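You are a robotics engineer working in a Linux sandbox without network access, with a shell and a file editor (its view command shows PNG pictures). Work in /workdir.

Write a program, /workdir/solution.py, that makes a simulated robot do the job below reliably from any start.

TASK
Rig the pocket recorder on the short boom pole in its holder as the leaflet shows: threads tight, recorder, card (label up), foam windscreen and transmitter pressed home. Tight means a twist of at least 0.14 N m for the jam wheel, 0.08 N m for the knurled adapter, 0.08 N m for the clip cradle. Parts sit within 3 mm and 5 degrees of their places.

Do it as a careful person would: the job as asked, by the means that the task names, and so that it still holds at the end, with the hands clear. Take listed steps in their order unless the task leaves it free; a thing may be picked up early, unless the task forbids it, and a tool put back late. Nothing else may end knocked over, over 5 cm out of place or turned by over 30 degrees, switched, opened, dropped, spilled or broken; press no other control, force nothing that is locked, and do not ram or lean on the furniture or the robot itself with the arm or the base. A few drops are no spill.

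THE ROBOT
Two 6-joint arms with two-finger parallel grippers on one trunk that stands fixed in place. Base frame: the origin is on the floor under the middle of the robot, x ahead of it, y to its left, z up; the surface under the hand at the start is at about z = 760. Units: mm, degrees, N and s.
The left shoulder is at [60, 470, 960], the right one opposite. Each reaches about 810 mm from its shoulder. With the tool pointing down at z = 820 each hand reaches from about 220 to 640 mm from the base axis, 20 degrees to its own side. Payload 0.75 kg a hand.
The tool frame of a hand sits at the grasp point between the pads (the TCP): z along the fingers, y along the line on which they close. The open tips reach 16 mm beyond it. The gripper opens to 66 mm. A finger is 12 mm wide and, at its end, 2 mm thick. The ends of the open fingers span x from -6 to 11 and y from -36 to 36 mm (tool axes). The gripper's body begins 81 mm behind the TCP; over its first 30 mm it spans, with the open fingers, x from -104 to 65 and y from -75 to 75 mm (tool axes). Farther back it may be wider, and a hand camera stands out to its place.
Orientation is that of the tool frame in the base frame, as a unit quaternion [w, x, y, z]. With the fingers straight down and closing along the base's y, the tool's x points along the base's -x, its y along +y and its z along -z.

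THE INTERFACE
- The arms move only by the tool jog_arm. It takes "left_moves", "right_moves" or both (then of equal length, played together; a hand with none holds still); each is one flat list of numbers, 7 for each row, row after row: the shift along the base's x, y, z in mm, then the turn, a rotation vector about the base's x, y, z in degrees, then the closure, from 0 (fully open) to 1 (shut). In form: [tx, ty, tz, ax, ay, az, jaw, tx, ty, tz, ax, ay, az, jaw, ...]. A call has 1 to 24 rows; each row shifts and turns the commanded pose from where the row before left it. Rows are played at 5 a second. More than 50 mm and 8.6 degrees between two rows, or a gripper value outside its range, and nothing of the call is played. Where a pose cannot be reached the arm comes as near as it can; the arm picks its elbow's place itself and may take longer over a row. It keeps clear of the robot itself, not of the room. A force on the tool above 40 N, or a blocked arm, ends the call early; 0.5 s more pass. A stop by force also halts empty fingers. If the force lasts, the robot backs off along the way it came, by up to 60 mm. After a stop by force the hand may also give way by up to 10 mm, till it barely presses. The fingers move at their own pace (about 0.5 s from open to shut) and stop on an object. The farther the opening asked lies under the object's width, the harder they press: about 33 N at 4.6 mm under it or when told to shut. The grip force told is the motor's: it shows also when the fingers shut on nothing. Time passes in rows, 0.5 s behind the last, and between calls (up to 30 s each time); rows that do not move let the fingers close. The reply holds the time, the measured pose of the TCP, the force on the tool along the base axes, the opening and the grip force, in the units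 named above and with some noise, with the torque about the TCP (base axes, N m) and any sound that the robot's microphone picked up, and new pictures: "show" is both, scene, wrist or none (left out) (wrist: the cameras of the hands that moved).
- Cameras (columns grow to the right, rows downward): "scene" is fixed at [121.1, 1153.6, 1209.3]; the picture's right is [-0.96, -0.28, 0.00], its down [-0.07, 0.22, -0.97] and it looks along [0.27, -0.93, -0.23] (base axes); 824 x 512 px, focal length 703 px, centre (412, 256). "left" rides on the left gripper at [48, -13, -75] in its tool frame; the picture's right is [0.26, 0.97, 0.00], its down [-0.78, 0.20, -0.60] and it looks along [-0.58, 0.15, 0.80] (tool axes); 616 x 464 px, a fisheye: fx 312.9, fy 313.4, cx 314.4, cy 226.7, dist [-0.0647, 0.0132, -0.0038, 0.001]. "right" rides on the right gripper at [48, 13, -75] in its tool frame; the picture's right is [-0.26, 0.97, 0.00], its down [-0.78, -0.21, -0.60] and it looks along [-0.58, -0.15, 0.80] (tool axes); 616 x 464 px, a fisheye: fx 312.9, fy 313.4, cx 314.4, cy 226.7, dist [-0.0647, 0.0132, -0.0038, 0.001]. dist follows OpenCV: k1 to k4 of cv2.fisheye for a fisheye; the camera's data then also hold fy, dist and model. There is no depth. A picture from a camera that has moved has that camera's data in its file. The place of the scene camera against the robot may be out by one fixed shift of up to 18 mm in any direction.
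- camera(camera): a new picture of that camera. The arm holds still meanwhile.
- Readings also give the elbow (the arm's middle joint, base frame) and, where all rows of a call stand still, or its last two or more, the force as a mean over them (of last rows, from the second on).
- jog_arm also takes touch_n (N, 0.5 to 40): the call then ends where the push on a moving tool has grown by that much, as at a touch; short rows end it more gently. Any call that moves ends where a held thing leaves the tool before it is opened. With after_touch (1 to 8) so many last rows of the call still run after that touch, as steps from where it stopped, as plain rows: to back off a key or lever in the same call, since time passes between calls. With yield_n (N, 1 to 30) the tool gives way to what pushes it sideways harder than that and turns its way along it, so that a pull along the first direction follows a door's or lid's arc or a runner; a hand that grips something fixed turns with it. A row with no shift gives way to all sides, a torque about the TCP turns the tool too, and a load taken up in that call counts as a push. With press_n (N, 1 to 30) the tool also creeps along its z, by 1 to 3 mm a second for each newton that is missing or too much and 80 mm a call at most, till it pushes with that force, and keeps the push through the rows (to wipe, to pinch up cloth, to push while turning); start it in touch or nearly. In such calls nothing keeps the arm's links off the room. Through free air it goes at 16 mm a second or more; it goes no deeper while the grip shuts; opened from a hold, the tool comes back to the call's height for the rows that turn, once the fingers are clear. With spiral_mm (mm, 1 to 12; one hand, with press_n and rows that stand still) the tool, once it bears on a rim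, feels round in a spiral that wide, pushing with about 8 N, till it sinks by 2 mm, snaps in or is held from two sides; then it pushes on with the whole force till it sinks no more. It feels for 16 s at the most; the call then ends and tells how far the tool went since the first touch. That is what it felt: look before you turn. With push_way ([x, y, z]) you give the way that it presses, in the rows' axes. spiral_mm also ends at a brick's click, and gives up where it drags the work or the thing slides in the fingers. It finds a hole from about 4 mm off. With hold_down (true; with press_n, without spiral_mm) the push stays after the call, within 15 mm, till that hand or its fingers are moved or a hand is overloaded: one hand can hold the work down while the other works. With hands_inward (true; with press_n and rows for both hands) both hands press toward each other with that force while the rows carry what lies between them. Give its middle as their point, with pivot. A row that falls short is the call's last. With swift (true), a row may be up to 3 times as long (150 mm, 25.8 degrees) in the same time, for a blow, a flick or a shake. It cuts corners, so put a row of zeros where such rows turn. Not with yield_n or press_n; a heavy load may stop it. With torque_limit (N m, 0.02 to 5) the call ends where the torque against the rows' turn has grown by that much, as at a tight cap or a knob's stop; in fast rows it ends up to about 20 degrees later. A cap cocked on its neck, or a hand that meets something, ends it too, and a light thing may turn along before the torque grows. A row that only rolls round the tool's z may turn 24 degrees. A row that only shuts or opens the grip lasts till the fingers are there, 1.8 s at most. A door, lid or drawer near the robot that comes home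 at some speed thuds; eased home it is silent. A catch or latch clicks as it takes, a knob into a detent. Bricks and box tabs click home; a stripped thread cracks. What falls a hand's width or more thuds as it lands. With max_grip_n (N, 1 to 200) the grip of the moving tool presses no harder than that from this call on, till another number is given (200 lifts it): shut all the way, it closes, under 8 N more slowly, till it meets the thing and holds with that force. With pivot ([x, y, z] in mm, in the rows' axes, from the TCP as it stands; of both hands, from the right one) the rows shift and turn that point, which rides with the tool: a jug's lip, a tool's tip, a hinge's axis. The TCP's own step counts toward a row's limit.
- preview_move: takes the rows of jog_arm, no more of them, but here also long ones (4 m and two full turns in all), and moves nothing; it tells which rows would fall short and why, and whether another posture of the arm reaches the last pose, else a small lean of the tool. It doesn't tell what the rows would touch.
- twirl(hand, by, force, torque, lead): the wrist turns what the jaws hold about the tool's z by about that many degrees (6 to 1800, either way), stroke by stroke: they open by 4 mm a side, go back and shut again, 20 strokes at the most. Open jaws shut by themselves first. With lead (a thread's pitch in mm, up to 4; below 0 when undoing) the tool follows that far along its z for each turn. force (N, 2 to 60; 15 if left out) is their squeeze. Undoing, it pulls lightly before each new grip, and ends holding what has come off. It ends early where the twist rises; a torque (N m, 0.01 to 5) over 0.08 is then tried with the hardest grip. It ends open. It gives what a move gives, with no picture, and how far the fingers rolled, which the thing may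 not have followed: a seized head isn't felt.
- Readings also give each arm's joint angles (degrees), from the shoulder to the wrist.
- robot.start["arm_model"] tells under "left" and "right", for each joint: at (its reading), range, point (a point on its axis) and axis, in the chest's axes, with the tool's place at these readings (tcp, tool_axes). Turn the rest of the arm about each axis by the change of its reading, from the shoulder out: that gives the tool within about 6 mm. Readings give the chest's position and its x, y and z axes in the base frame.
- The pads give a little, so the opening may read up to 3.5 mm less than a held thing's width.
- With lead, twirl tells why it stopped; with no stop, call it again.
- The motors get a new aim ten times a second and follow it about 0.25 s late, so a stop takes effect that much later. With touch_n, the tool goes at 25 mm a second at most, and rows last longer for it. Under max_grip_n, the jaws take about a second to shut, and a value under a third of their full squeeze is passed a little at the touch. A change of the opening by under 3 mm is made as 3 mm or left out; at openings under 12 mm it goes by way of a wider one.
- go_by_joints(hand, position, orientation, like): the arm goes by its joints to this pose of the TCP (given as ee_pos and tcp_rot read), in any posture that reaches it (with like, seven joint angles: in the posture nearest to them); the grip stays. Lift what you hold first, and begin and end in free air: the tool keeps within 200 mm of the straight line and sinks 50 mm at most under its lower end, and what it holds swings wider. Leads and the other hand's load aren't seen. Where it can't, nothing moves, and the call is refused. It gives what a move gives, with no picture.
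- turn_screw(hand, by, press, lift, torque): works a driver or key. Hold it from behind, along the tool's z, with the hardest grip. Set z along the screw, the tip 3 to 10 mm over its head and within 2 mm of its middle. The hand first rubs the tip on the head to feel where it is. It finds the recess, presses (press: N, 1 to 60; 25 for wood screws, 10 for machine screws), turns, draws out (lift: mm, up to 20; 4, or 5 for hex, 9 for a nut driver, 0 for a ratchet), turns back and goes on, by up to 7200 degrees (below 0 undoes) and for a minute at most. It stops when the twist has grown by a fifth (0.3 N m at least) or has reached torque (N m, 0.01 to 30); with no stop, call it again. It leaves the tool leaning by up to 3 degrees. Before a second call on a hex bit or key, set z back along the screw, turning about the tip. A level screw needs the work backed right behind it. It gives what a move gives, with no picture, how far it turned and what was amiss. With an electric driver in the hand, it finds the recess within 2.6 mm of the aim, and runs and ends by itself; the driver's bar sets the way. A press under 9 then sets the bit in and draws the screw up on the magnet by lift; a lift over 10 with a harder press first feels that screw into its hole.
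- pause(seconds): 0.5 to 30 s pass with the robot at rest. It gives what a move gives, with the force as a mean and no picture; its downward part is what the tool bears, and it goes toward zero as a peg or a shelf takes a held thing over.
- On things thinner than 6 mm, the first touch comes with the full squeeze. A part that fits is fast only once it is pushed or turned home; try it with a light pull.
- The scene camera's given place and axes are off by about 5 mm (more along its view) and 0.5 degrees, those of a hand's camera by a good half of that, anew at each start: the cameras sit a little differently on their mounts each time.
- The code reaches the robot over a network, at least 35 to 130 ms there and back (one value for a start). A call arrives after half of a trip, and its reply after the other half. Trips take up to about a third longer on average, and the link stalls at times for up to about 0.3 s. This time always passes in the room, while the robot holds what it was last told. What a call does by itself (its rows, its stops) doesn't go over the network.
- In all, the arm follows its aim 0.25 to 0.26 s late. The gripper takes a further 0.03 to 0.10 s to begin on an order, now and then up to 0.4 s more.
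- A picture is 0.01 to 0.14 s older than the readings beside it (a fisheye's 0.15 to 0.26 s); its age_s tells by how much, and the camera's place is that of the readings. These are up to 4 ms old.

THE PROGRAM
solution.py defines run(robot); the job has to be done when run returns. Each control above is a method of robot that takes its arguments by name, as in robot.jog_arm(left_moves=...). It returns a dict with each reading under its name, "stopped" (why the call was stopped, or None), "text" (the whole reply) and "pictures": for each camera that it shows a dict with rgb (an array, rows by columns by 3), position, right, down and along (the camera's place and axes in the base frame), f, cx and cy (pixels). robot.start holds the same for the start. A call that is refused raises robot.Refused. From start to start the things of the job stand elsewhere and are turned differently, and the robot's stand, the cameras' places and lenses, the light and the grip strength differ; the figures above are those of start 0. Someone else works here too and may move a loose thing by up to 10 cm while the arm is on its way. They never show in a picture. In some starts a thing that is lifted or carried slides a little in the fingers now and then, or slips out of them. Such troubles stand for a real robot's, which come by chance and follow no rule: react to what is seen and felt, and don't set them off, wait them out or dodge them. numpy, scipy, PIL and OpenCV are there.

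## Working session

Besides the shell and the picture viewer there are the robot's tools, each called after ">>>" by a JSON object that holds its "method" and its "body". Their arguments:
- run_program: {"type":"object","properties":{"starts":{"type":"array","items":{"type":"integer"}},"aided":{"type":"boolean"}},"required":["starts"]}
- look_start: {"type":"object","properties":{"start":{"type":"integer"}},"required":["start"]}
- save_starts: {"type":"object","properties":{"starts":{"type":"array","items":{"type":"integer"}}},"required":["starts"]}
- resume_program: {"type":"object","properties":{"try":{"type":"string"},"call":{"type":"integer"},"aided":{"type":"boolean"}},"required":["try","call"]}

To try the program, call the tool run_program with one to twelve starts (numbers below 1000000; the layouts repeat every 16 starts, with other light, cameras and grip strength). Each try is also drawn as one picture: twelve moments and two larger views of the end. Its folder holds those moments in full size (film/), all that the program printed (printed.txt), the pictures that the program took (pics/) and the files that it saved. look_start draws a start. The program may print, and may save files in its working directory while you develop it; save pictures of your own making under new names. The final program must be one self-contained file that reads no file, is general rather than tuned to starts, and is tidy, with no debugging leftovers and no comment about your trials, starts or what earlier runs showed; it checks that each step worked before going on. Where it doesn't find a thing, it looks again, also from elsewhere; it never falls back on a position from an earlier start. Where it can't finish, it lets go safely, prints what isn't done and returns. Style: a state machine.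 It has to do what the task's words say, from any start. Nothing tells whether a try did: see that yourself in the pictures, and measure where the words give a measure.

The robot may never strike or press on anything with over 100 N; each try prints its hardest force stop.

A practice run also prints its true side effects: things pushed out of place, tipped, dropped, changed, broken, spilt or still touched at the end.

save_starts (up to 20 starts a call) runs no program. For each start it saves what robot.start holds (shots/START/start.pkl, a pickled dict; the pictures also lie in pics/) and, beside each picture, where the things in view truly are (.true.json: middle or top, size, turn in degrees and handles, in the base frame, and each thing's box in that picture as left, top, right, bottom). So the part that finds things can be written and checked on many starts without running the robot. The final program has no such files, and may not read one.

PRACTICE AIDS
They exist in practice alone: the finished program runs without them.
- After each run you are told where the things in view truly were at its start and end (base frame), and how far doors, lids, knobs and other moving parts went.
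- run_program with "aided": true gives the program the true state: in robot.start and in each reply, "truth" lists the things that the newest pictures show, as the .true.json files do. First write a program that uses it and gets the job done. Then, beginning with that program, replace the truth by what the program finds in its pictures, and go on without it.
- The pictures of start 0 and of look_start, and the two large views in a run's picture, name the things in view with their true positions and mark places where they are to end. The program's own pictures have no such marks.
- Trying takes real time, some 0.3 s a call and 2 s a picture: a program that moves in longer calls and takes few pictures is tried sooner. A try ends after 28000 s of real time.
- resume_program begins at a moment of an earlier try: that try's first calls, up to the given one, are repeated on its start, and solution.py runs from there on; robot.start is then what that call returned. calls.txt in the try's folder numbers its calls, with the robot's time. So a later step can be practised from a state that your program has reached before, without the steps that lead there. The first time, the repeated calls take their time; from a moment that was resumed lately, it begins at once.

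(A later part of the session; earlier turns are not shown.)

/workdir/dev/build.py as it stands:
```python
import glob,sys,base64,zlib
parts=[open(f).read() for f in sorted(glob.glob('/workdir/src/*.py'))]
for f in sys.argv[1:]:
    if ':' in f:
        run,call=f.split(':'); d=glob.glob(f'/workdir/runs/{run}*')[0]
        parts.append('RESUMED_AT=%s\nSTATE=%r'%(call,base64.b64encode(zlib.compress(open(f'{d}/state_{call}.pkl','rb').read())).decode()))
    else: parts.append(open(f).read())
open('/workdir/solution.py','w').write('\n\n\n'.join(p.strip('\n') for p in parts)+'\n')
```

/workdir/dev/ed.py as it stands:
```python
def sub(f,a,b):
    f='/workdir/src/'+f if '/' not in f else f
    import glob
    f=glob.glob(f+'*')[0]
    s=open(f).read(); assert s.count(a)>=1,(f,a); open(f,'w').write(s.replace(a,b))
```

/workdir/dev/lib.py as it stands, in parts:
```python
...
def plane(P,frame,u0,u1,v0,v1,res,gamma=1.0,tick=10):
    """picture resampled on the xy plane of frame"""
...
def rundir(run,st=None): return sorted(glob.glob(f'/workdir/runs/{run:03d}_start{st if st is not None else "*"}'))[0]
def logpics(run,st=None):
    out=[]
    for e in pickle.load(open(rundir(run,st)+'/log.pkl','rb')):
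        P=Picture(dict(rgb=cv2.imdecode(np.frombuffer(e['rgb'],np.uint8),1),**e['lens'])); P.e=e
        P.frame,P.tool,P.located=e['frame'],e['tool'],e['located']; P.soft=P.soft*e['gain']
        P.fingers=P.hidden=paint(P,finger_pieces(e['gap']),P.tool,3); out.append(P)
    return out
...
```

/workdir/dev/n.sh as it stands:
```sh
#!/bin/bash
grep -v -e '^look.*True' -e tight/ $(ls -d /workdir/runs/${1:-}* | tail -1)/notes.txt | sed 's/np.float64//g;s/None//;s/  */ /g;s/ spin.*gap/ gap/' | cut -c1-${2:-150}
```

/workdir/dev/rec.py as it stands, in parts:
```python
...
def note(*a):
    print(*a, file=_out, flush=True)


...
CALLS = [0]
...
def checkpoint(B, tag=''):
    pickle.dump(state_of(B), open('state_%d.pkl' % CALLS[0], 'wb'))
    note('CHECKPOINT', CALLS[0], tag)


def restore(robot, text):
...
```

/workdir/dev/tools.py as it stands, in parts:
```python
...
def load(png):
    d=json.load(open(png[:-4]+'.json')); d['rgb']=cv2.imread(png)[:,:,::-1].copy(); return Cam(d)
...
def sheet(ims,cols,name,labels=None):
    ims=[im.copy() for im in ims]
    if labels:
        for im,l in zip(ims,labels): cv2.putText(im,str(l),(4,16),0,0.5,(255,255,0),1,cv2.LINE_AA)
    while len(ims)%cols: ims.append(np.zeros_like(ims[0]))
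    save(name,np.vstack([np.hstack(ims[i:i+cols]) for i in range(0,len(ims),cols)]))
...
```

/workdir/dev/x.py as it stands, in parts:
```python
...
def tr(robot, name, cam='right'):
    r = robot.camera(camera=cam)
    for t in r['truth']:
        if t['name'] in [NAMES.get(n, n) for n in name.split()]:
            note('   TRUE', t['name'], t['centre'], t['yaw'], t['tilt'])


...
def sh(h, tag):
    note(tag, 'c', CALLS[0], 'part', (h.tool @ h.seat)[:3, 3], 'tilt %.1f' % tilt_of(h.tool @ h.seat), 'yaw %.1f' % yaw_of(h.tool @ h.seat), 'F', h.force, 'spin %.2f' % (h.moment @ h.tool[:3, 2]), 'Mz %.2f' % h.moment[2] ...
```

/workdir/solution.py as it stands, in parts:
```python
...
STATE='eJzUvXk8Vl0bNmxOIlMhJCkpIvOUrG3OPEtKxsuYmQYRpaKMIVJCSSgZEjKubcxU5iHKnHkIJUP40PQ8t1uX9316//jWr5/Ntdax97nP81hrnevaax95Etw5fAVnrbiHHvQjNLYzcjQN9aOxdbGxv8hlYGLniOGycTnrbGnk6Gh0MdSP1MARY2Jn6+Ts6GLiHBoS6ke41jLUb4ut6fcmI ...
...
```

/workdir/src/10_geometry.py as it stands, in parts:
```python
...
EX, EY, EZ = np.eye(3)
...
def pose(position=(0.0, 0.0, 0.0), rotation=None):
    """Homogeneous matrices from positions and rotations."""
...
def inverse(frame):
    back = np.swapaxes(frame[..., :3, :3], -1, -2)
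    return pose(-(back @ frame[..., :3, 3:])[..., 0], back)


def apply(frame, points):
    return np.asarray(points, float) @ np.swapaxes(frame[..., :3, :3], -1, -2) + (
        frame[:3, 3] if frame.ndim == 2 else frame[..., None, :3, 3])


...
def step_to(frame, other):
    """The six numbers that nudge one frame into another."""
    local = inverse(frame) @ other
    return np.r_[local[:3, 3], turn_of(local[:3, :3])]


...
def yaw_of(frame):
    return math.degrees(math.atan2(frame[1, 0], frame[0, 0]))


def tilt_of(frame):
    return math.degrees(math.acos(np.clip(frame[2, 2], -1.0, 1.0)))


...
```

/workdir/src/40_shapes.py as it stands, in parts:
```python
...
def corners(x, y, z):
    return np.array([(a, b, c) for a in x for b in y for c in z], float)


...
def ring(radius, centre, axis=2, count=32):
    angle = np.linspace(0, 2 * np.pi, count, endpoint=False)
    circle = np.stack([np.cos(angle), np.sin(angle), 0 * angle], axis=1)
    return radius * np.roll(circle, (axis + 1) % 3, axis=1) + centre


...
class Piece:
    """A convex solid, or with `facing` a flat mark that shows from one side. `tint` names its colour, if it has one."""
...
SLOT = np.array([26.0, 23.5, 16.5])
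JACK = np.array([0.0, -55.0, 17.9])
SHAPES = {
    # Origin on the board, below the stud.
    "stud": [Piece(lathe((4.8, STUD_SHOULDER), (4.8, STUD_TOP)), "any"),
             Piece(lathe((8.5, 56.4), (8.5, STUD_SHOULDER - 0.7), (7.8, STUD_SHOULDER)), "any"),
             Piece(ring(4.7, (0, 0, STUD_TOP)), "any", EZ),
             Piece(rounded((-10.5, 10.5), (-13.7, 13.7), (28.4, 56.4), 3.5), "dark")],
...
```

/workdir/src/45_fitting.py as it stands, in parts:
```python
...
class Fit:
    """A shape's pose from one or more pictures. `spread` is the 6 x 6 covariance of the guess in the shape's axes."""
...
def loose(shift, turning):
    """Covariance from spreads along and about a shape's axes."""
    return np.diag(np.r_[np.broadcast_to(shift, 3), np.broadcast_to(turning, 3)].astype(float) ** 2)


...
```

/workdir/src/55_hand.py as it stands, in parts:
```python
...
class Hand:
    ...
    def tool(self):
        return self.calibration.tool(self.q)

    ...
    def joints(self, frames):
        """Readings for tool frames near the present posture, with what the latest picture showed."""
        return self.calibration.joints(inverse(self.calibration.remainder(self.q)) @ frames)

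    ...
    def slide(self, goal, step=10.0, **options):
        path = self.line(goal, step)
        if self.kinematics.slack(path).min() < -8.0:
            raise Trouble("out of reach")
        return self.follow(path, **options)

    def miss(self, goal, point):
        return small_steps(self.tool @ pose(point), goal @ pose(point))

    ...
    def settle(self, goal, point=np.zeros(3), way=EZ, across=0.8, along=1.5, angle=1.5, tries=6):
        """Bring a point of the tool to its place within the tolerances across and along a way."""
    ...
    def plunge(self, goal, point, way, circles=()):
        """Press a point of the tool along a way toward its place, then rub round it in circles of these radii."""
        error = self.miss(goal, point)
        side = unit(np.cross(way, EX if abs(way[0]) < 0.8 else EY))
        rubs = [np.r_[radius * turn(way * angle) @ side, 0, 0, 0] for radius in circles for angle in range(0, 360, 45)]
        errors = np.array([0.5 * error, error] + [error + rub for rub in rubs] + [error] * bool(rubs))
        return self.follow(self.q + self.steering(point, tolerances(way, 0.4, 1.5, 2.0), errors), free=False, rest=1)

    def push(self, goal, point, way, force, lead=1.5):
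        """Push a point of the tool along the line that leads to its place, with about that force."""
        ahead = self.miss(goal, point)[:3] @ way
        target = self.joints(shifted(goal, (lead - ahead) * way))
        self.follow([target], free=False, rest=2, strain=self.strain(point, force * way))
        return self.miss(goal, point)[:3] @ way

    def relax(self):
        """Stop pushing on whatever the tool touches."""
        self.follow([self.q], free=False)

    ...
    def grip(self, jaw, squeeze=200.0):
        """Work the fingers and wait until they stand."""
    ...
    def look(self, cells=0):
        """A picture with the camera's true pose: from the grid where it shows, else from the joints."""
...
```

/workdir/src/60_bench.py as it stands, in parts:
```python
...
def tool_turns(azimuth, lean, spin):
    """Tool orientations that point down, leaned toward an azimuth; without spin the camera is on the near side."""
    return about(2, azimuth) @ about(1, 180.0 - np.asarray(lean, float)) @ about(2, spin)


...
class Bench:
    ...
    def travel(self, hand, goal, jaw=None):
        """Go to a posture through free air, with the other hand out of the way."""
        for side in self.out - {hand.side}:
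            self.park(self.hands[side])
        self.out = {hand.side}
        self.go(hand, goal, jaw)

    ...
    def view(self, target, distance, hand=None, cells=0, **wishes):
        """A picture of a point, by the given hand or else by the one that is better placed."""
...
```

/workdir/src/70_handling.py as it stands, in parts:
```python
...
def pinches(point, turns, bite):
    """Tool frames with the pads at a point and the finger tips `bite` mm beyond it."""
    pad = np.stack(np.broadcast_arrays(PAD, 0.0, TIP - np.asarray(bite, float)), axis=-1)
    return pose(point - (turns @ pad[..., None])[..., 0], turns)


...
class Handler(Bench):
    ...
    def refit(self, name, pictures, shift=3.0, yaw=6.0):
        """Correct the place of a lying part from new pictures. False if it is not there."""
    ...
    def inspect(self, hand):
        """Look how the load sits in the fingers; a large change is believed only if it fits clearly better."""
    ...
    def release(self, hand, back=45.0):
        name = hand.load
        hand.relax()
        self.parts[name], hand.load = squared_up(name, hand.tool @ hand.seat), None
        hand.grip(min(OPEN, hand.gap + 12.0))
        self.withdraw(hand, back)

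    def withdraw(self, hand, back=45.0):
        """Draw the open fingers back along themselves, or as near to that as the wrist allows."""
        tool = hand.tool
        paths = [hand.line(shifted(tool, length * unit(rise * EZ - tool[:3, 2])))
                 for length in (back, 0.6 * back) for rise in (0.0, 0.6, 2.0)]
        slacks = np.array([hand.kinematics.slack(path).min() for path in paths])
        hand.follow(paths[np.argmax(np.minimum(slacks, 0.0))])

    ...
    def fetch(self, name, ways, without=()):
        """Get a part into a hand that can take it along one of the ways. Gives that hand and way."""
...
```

```bash
cd /workdir/dev; cat > e14.py <<'EOF'
def experiment(robot):
    B=restore(robot,STATE); B.__class__=Rigger; h=B.hands['right']
    rec=B.parts['recorder']
    slot=apply(rec,SLOT)
    ps=[B.view(slot,110,h,toward=(1,0.3,-0.35),without=('recorder','cradle'))]
    ps.append(B.view(apply(rec,(0,70,15)),150,h,toward=(0.6,1,-0.4),without=('recorder','cradle')))
    ps.append(B.view(apply(rec,JACK),130,None,toward=(0.6,-1,-0.4),without=('recorder','cradle')))
    B.refit('recorder',ps); rec=B.parts['recorder']; note(rec[:3,3],yaw_of(rec),tilt_of(rec))
    c=apply(B.parts['card'],(0,0,18))
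    B.view(c,110,h,toward=(1,0,-0.8),without=('card',)); B.view(c,110,h,toward=(-1,0,-1.2),without=('card',))
    f=apply(B.parts['foam'],(0,0,0)); B.view(f,150,h,toward=(1,0,-0.7),without=('foam',))
    card=rec@pose(SLOT,np.column_stack([EY,EZ,EX]))
    h,way=B.fetch('card',np.array([[card@pose((0,0,z)) for z in (20,-16)]]),('recorder',)); tr(robot,'card')
    at=lambda z: card@pose((0,0,z))@inverse(h.seat)
    B.travel(h,h.calibration.joints(at(20))); B.inspect(h)
    h.slide(at(8),4); ok=h.settle(at(5),h.seat[:3,3],card[:3,2],across=.5); B.inspect(h); sh(h,f'over {ok}'); tr(robot,'card')
    checkpoint(B,'card before')
EOF
python build.py rec.py x.py 023:557 e14.py
```

```text
(no output)
```

>>> {"method": "resume_program", "body": {"try": "023_start10", "call": 557, "aided": true}}

```text
start 10: the program ran to its end; ended at 935 s after 47 calls; force stops 0; side effects: bm card is still touched; picture: runs/024_start10/film.png
truly, at the start (base frame, mm): jam wheel middle [312.0, -226.0, 776.0], turned -165.0 degrees; knurled adapter middle [267.0, -158.0, 780.0], turned 52.0 degrees; clip cradle middle [338.0, 187.0, 791.0], turned 3.0 degrees; pocket recorder middle [373.0, -333.0, 786.0], turned -9.0 degrees; recorder card middle [288.0, -430.0, 789.0], turned -90.0 degrees; foam windscreen middle [438.0, -450.0, 792.0], turned -90.0 degrees; plug-in transmitter middle [275.0, -310.0, 779.0], turned -90.0 degrees; short boom pole middle [438.0, 8.0, 821.0], turned -180.0 degrees; work board middle [363.0, -150.0, 773.0], turned -90.0 degrees; fur windscreen middle [565.0, -225.0, 812.0], turned 11.0 degrees; leaflet middle [625.0, 139.0, 893.0], turned -89.0 degrees; level rocker middle [639.0, -258.0, 837.0], turned to -0.0 degrees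 (shut 0.0, open 8.0)
truly, at the end (base frame, mm): jam wheel middle [438.0, -150.0, 861.0], turned -165.0 degrees; knurled adapter middle [438.0, -150.0, 878.0], turned 169.0 degrees; clip cradle middle [438.0, -147.0, 902.0], turned 180.0 degrees; pocket recorder middle [438.0, -158.0, 918.0], turned 180.0 degrees; recorder card middle [392.0, -182.0, 919.0], turned 90.0 degrees; foam windscreen middle [438.0, -450.0, 792.0], turned -90.0 degrees; plug-in transmitter middle [275.0, -310.0, 779.0], turned -90.0 degrees; work board middle [363.0, -150.0, 773.0], turned -90.0 degrees; fur windscreen middle [565.0, -225.0, 812.0], turned 11.0 degrees; short boom pole middle [438.0, 8.0, 821.0], turned 180.0 degrees; level rocker middle [639.0, -258.0, 837.0], turned to -0.0 degrees (shut 0.0, open 8.0); audio recorder middle [654.0, -258.0, 801.0], turned 11.0 degrees; card flap middle [666.0, -269.0, 836.0], turned to 0.9 degrees (shut 0.0, open 140.0); record key middle [661.0, -281.0, 821.0], slid to -0.0 (shut 0.0, open 1.0); lock wheel middle [671.0, -206.0, 800.0], turned to 0.0 degrees (shut 0.0, open 180.0); play key middle [661.0, -281.0, 801.0], slid to -0.0 (shut 0.0, open 1.0)
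truly, parts that move: level rocker turns from 0 (shut) to 8 (open) degrees: -0 at the start, -0 to -0 on the way, -0 at the end; lock wheel turns from 0 (shut) to 180 (open) degrees: 0 at the start, 0 to 0 on the way, 0 at the end; card flap turns from 0 (shut) to 140 (open) degrees: 0.9 at the start, 0.9 to 0.9 on the way, 0.9 at the end; cable tie strap turns from 0 (shut) to 80 (open) degrees: -0 at the start, -0 to -0 on the way, -0 at the end; record key slides from 0 (shut) to 1 (open) mm: -0 at the start, -0 to -0 on the way, -0 at the end; play key slides from 0 (shut) to 1 (open) mm: -0 at the start, -0 to -0 on the way, -0 at the end; stop key slides from 0 (shut) to 1 (open) mm: -0 at the start, -0 to -0 on the way, -0 at the end; rail clamp slides from -35 (shut) to 135 (open) mm: -0 at the start, -0 to -0 on the way, -0 at the end
```

```bash
cd /workdir/dev; ./n.sh; python - <<'EOF'
from lib import *
P=logpics(24)
sheet([p.rgb for p in P[:6]+P[-3:]],3,'/tmp/a.png',range(9))
EOF
```

```text
refit recorder [ 0.2 0.7 -1.1 0.4 -0.6 -0.5] 0.42 0.93
[ 76. -8.8 132.4] 179.19657002855283 0.22314858170237015
plan card right grip [ 0. 0. -1.] [-1. 0. -0.] direct 
refit card [-1.2 -0.1 -0. -0.3 -0.2 -0.3] 0.82 1.0
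take card [ 0.7 -0. 0.1 0.2 0.2 -0.1] [-0.3 0.2 -3.3]
inspect card [ 0.5 0.3 -0. -0.5 1.3 -0.2] 0.57 0.41 [0.4 0.2 0.9 0.4 1.2 0.7] 1.0
 TRUE recorder card [289.0, -431.0, 827.0] -90.0 0
inspect card [-0.2 0. -0.1 -0. -0.7 0. ] 0.63 0.4 [0.4 0.2 0.9 0.4 1.2 0.7] 1.0
inspect card [-0.3 0. -0.1 -0. -0.1 0.1] 0.66 0.43 [0.4 0.2 0.9 0.3 1.2 0.7] 1.0
over True c 603 part [ 45.3 -31.8 149. ] tilt 90.4 yaw -90.3 F [ 0.2 -0.4 0.2] gap 1.0
 TRUE recorder card [392.0, -182.0, 919.0] 90.0 90
CHECKPOINT 604 card before
```

View /tmp/a.png

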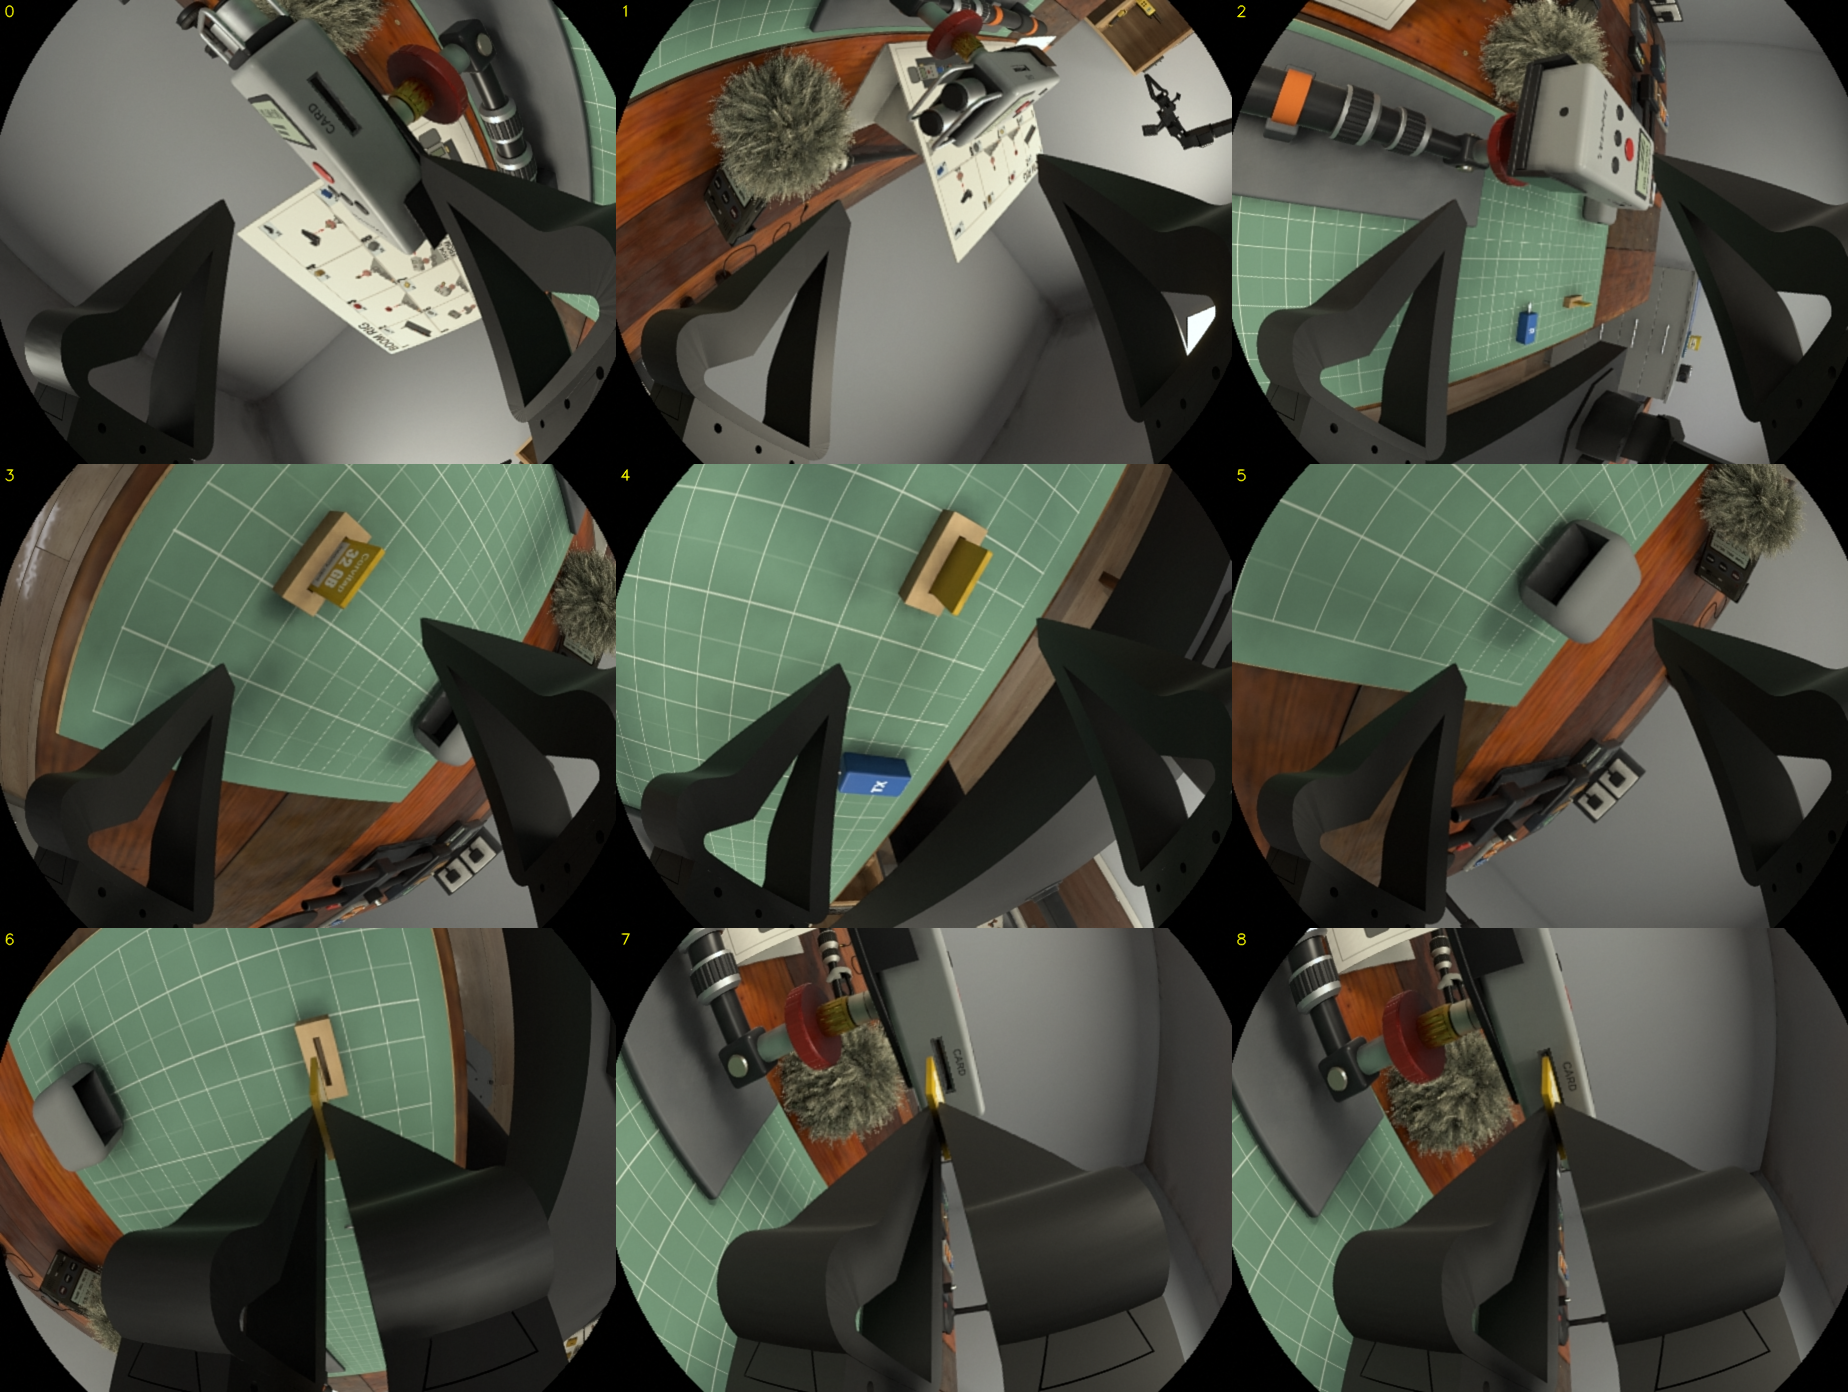

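```bash
cd /workdir/dev; cat shapefit.py | head -50; python - <<'EOF'
from lib import *
P=logpics(24); s=pickle.load(open(rundir(24)+'/state_604.pkl','rb')); rec=s['parts']['recorder']
print([p.located for p in P])
side=rec@pose((26,0,0),np.column_stack([EY,EZ,EX])); tail=rec@pose((0,-55.1,0),np.column_stack([EX,EZ,-EY]))
a=plane(P[0],side,0,90,-6,36,.15,.7,5); b=plane(P[7],side,0,90,-6,36,.15,.7,5); c=plane(P[2],tail,-45,45,-6,36,.15,.7,5)
d=plane(P[1],rec@pose((0,79,0),np.column_stack([-EX,EZ,EY])),-45,45,-6,36,.15,.7,5)
sheet([a,b,c,d],2,'/tmp/a.png')
EOF
```

```text
from lib import *
from scipy.optimize import least_squares
def poly(P,piece,frame):
    eye=apply(inverse(frame),P.frame[:3,3]); o=piece.outline(eye)
    if len(o)<3: return None
    s=np.roll(o,-1,0)-o; k=4 if len(o)<16 else 2
    return P.pixels(apply(frame,(o[:,None]+s[:,None]*np.linspace(0,1,k,endpoint=False)[:,None]).reshape(-1,3)))
def sdist(pts,pl):
    a=pl; d=np.roll(pl,-1,0)-pl; r=pts[:,None]-a; t=np.clip((r*d).sum(2)/((d*d).sum(1)+1e-9),0,1); e=r-t[...,None]*d
    i=norm(e).argmin(1); e=e[np.arange(len(pts)),i]; return norm(e)*np.sign(e[:,0]*d[i,1]-e[:,1]*d[i,0])
def shapefit(build,p0,groups,spread=3.0,psig=2.0,reaches=(5,3,2,2)):
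    """groups: list of [frame, pictures]"""
    names=list(p0); x=np.r_[[p0[n] for n in names],np.zeros(6*len(groups))]; x0=x.copy(); n=len(names)
    sp=np.concatenate([np.broadcast_to(g[2] if len(g)>2 else spread,6) for g in groups])
    fr=lambda x,k:nudged(groups[k][0],x[n+6*k:n+6*k+6])
    for reach in reaches:
        pcs=build(**dict(zip(names,x))); obs=[]
        for k,g in enumerate(groups):
            for P in g[1]:
                pk=pcs(P) if callable(pcs) else pcs
                E=Edges(P,pk,fr(x,k),reach)
                if E.count<5: continue
                pt=E.pixels+E.offset[:,None]*E.normals
                for o in np.unique(E.owners):
                    m=(E.owners==o)&(E.strength>0.2)
                    if m.any(): obs.append((k,P,o,pt[m],np.sqrt(E.strength[m])))
        def res(x):
            pcs=build(**dict(zip(names,x))); out=[]
            for k,P,o,pt,w in obs:
                pl=poly(P,(pcs(P) if callable(pcs) else pcs)[o],fr(x,k)); out.append(w*sdist(pt,pl) if pl is not None else 0*w)
            return np.r_[np.concatenate(out),(x-x0)[:n]/psig*.3,(x-x0)[n:]/sp*.3]
        for it in range(3):
            r,J=jacobian(res,x,0.05); w=1/(1+(r/(0.3*reach))**2); w[-len(x):]=1
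            x=x-np.linalg.solve((J*w[:,None]).T@J,(J*w[:,None]).T@r)
    print({k:round(float(v),2) for k,v in zip(names,x)},'med',np.median(np.abs(r)).round(2))
    return build(**dict(zip(names,x))),[fr(x,k) for k in range(len(groups))]
[True, True, True, True, True, True, True, True, True, True]
```

View /tmp/a.png

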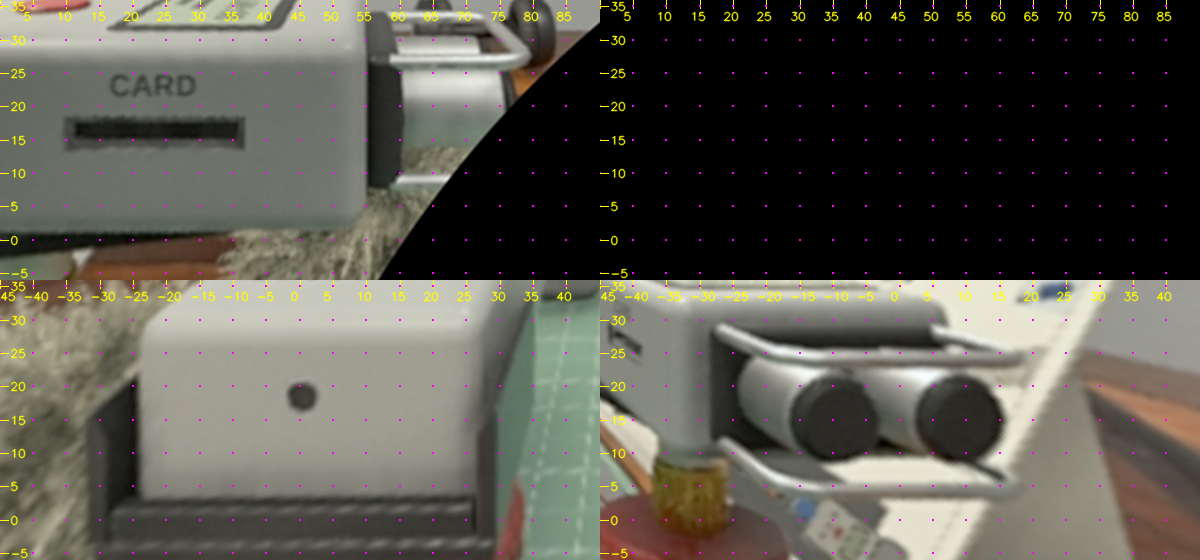

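```bash
cd /workdir/dev; python - <<'EOF'
from ed import sub
sub('40','''SLOT = np.array([26.0, 23.5, 16.5])
JACK = np.array([0.0, -55.0, 17.9])
''','''SLOT = np.array([26.0, 23.4, 16.1])
JACK = np.array([0.0, -55.1, 18.2])
PORT_MARKS = {"card": [Piece(SLOT + corners((0.1,), (-13.5, 13.5), (-2.3, 2.3)), "dark", EX)],
              "transmitter": [Piece(ring(2.2, JACK - 0.1 * EY, axis=1), "dark", -EY)]}
''')
sub('40','''    + [Piece(ring(2.1, JACK - 0.2 * EY, axis=1), "dark", -EY)],''','''    + PORT_MARKS["card"] + PORT_MARKS["transmitter"],''')
EOF
cat > e15.py <<'EOF'
def sight(B,h):
    p=B.inspect(h); rec=p.tool@inverse(h.tool)@B.parts['recorder']
    f=Fit([p],PORT_MARKS[h.load],rec,loose(1.0,0.05),(7,5,3,2,2),[(SHAPES[h.load],p.tool@h.seat)])
    note('sight',step_to(rec,f.frame),round(f.quality,2),round(f.seen,2))
    if f.quality>.3: B.parts['recorder']=h.tool@inverse(p.tool)@f.frame
def rel(B,h,port,tag):
    note(tag,CALLS[0],step_to(B.parts['recorder']@port,h.part),'F',h.force,h.gap)
def experiment(robot):
    B=restore(robot,STATE); B.__class__=Rigger; h=B.hands['right']
    port=pose(SLOT,np.column_stack([EY,EZ,EX]))
    at=lambda z: B.parts['recorder']@port@pose((0,0,z))@inverse(h.seat)
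    way=-(B.parts['recorder']@port)[:3,2]
    h.slide(at(14),4); sight(B,h); rel(B,h,port,'far')
    ok=h.settle(at(4),h.seat[:3,3],way,across=.4); sight(B,h); rel(B,h,port,f'near {ok}')
    ok=h.settle(at(3),h.seat[:3,3],way,across=.4); rel(B,h,port,f'near {ok}')
    h.plunge(at(-3),h.seat[:3,3],way); rel(B,h,port,'plunged')
    for k in range(12):
        left=h.push(at(-23.5),h.seat[:3,3],way,1.0,lead=4); rel(B,h,port,'push')
        if left<1.5: break
    tr(robot,'card cradle')
    B.release(h); tr(robot,'card'); B.refit('card',[h.look()]); note(step_to(B.parts['recorder']@port,B.parts['card']))
    checkpoint(B,'card part way')
    out=apply(inverse(B.parts['recorder'])@B.parts['card'],(0,0,32))[0]
    goal=B.parts['recorder']@pinches(np.array([(out-26)/2,SLOT[1],SLOT[2]]),tool_turns(90,0,0),4.0); note(out)
    B.travel(h,h.calibration.joints(goal@pose((0,0,-45))),66); B.refit('recorder',[h.look()])
    h.slide(goal@pose((0,0,-20))); h.settle(goal@pose((0,0,-20)),np.array([4,0,11]),EX,across=2,along=.7)
    h.plunge(goal,np.array([4,0,11]),-EZ); note(h.miss(goal,np.array([4,0,11])),h.force)
    for f in (4,7,10,14,19,200):
        h.grip(0,f); note(f,h.gap,h.pinch,h.force); 
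    tr(robot,'card cradle recorder')
    h.relax(); h.grip(66); B.withdraw(h); tr(robot,'card cradle recorder'); checkpoint(B,'card in')
EOF
python build.py rec.py x.py 024:604 e15.py
```

```text
(no output)
```

>>> {"method": "resume_program", "body": {"try": "024_start10", "call": 604, "aided": true}}

```text
start 10: the program ran to its end; ended at 1011 s after 56 calls; force stops 0; side effects: none; picture: runs/025_start10/film.png
truly, at the start (base frame, mm): jam wheel middle [312.0, -226.0, 776.0], turned -165.0 degrees; knurled adapter middle [267.0, -158.0, 780.0], turned 52.0 degrees; clip cradle middle [338.0, 187.0, 791.0], turned 3.0 degrees; pocket recorder middle [373.0, -333.0, 786.0], turned -9.0 degrees; recorder card middle [288.0, -430.0, 789.0], turned -90.0 degrees; foam windscreen middle [438.0, -450.0, 792.0], turned -90.0 degrees; plug-in transmitter middle [275.0, -310.0, 779.0], turned -90.0 degrees; short boom pole middle [438.0, 8.0, 821.0], turned -180.0 degrees; work board middle [363.0, -150.0, 773.0], turned -90.0 degrees; fur windscreen middle [565.0, -225.0, 812.0], turned 11.0 degrees; leaflet middle [625.0, 139.0, 893.0], turned -89.0 degrees; level rocker middle [639.0, -258.0, 837.0], turned to -0.0 degrees (shut 0.0, open 8.0)
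truly, at the end (base frame, mm): jam wheel middle [438.0, -150.0, 861.0], turned -165.0 degrees; knurled adapter middle [438.0, -150.0, 878.0], turned 169.0 degrees; clip cradle middle [438.0, -147.0, 902.0], turned 180.0 degrees; pocket recorder middle [438.0, -158.0, 918.0], turned 180.0 degrees; recorder card middle [421.0, -182.0, 919.0], turned 90.0 degrees; foam windscreen middle [438.0, -450.0, 792.0], turned -90.0 degrees; plug-in transmitter middle [275.0, -310.0, 779.0], turned -90.0 degrees; fur windscreen middle [565.0, -225.0, 812.0], turned 11.0 degrees; work board middle [363.0, -150.0, 773.0], turned -90.0 degrees; level rocker middle [639.0, -258.0, 837.0], turned to -0.0 degrees (shut 0.0, open 8.0); short boom pole middle [438.0, 8.0, 821.0], turned 180.0 degrees; card flap middle [666.0, -269.0, 836.0], turned to 0.9 degrees (shut 0.0, open 140.0); audio recorder middle [654.0, -258.0, 801.0], turned 11.0 degrees; record key middle [661.0, -281.0, 821.0], slid to -0.0 (shut 0.0, open 1.0); lock wheel middle [671.0, -206.0, 800.0], turned to 0.0 degrees (shut 0.0, open 180.0); play key middle [661.0, -281.0, 801.0], slid to -0.0 (shut 0.0, open 1.0)
truly, parts that move: level rocker turns from 0 (shut) to 8 (open) degrees: -0 at the start, -0 to -0 on the way, -0 at the end; card flap turns from 0 (shut) to 140 (open) degrees: 0.9 at the start, 0.9 to 0.9 on the way, 0.9 at the end; record key slides from 0 (shut) to 1 (open) mm: -0 at the start, -0 to -0 on the way, -0 at the end; lock wheel turns from 0 (shut) to 180 (open) degrees: 0 at the start, 0 to 0 on the way, 0 at the end; play key slides from 0 (shut) to 1 (open) mm: -0 at the start, -0 to -0 on the way, -0 at the end; stop key slides from 0 (shut) to 1 (open) mm: -0 at the start, -0 to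 -0 on the way, -0 at the end; rail clamp slides from -35 (shut) to 135 (open) mm: -0 at the start, -0 to -0 on the way, -0 at the end
```

```bash
cd /workdir/dev; ./n.sh
```

```text
inspect card [ 0. 0.1 -0. 0.1 -0.2 -0. ] 0.63 0.42 [0.4 0.2 0.9 0.3 1.2 0.7] 1.0
sight [ 0. 0.2 0.3 -0. -0. 0. ] 0.86 0.61
far 607 [ 1.2 0.3 13. 0. -0.3 0.1] F [ 1.9 3.1 -4.8] 1.0
inspect card [ 0. 0. 0.1 0.1 -0.2 0.1] 0.63 0.42 [0.4 0.2 0.9 0.4 1.1 0.7] 1.0
sight [-0. -0.1 0. -0. -0. -0. ] 0.9 0.46
near False 615 [-1. -0.2 4.9 -0. 0.6 0. ] F [-1. 1.5 -1.8] 1.0
near False 621 [-1.3 -0.6 4.9 -0.2 0.7 -0. ] F [ 0.6 0.6 -0.7] 1.0
plunged 622 [-0.6 -0.1 -0.6 -0. 1. -0.2] F [-2.7 -1.6 1. ] 1.0
push 623 [-0. -0.1 -4.6 -0. -0.2 0.1] F [-1.4 -3. 3.3] 1.0
push 624 [-0.6 0.2 -8.9 -0.1 -0.1 -0.1] F [-2.5 -0.2 -2.3] 1.0
push 625 [ -0.6 -0.1 -11. -0.2 -0.1 -0.3] F [-3. -2.1 2.7] 1.0
push 626 [ -0.7 0.3 -13.7 -0. 0. 0.1] F [-3.7 -3. 2.9] 1.0
push 627 [ -0.4 -0. -15.1 -0.1 0.1 0.1] F [-4.1 -2.6 3. ] 1.0
push 628 [ -0.6 0. -15.9 -0. 0.1 0.1] F [-5.8 -3.9 3.9] 1.0
push 629 [ -0.7 0.1 -16.9 -0.1 0.1 -0. ] F [-6.5 -3.8 3.3] 1.0
push 630 [ -0.7 0.1 -18.1 -0.1 0.2 0. ] F [-5.7 -3.7 3.6] 1.0
push 631 [ -0.7 -0. -19.5 -0.1 0.1 -0.1] F [-5.5 -3.9 3.1] 1.0
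push 632 [ -0.7 0.2 -21.9 0. 0.1 -0.1] F [-4.8 -5.2 3.7] 1.0
 call 633 jog_arm ['heard: snap']
push 633 [ -0.8 0.1 -24.3 0.1 0.1 -0.1] F [-7.1 -4. 3.7] 1.0
 TRUE clip cradle [438.0, -147.0, 902.0] 180.0 0
 TRUE recorder card [421.0, -182.0, 919.0] 90.0 90
 TRUE recorder card [421.0, -182.0, 919.0] 90.0 90
refit card [-1.1 -0.3 0.6 0.2 0.4 2.4] 0.74 0.47
[ -1.7 -0.3 -23.7 0.3 0.5 2.3]
CHECKPOINT 640 card part way
34.26274544359717
refit recorder [-0. -0.4 0.4 -0.1 -0.1 0.7] 0.8 0.89
[-1.5 -1.2 -4.6 0.3 -0.9 0. ] [-1.3 -0.5 1.3]
4 59.1 5.1 [-4.2 -2.3 0.4]
7 59.1 5.1 [-2.5 -1.9 0.4]
10 58.8 8.7 [-3.8 -2.6 -0.1]
14 58.4 13.7 [-2.8 -2.4 -0.6]
19 58.4 16.9 [-3.8 -2.8 -1.6]
200 58.1 28.0 [-3.3 -1.9 -0.7]
 TRUE clip cradle [438.0, -147.0, 902.0] 180.0 0
 TRUE pocket recorder [438.0, -158.0, 918.0] 180.0 0
 TRUE recorder card [421.0, -182.0, 919.0] 90.0 90
 TRUE clip cradle [438.0, -147.0, 902.0] 180.0 0
 TRUE pocket recorder [438.0, -158.0, 918.0] 180.0 0
 TRUE recorder card [421.0, -182.0, 919.0] 90.0 90
CHECKPOINT 660 card in
```

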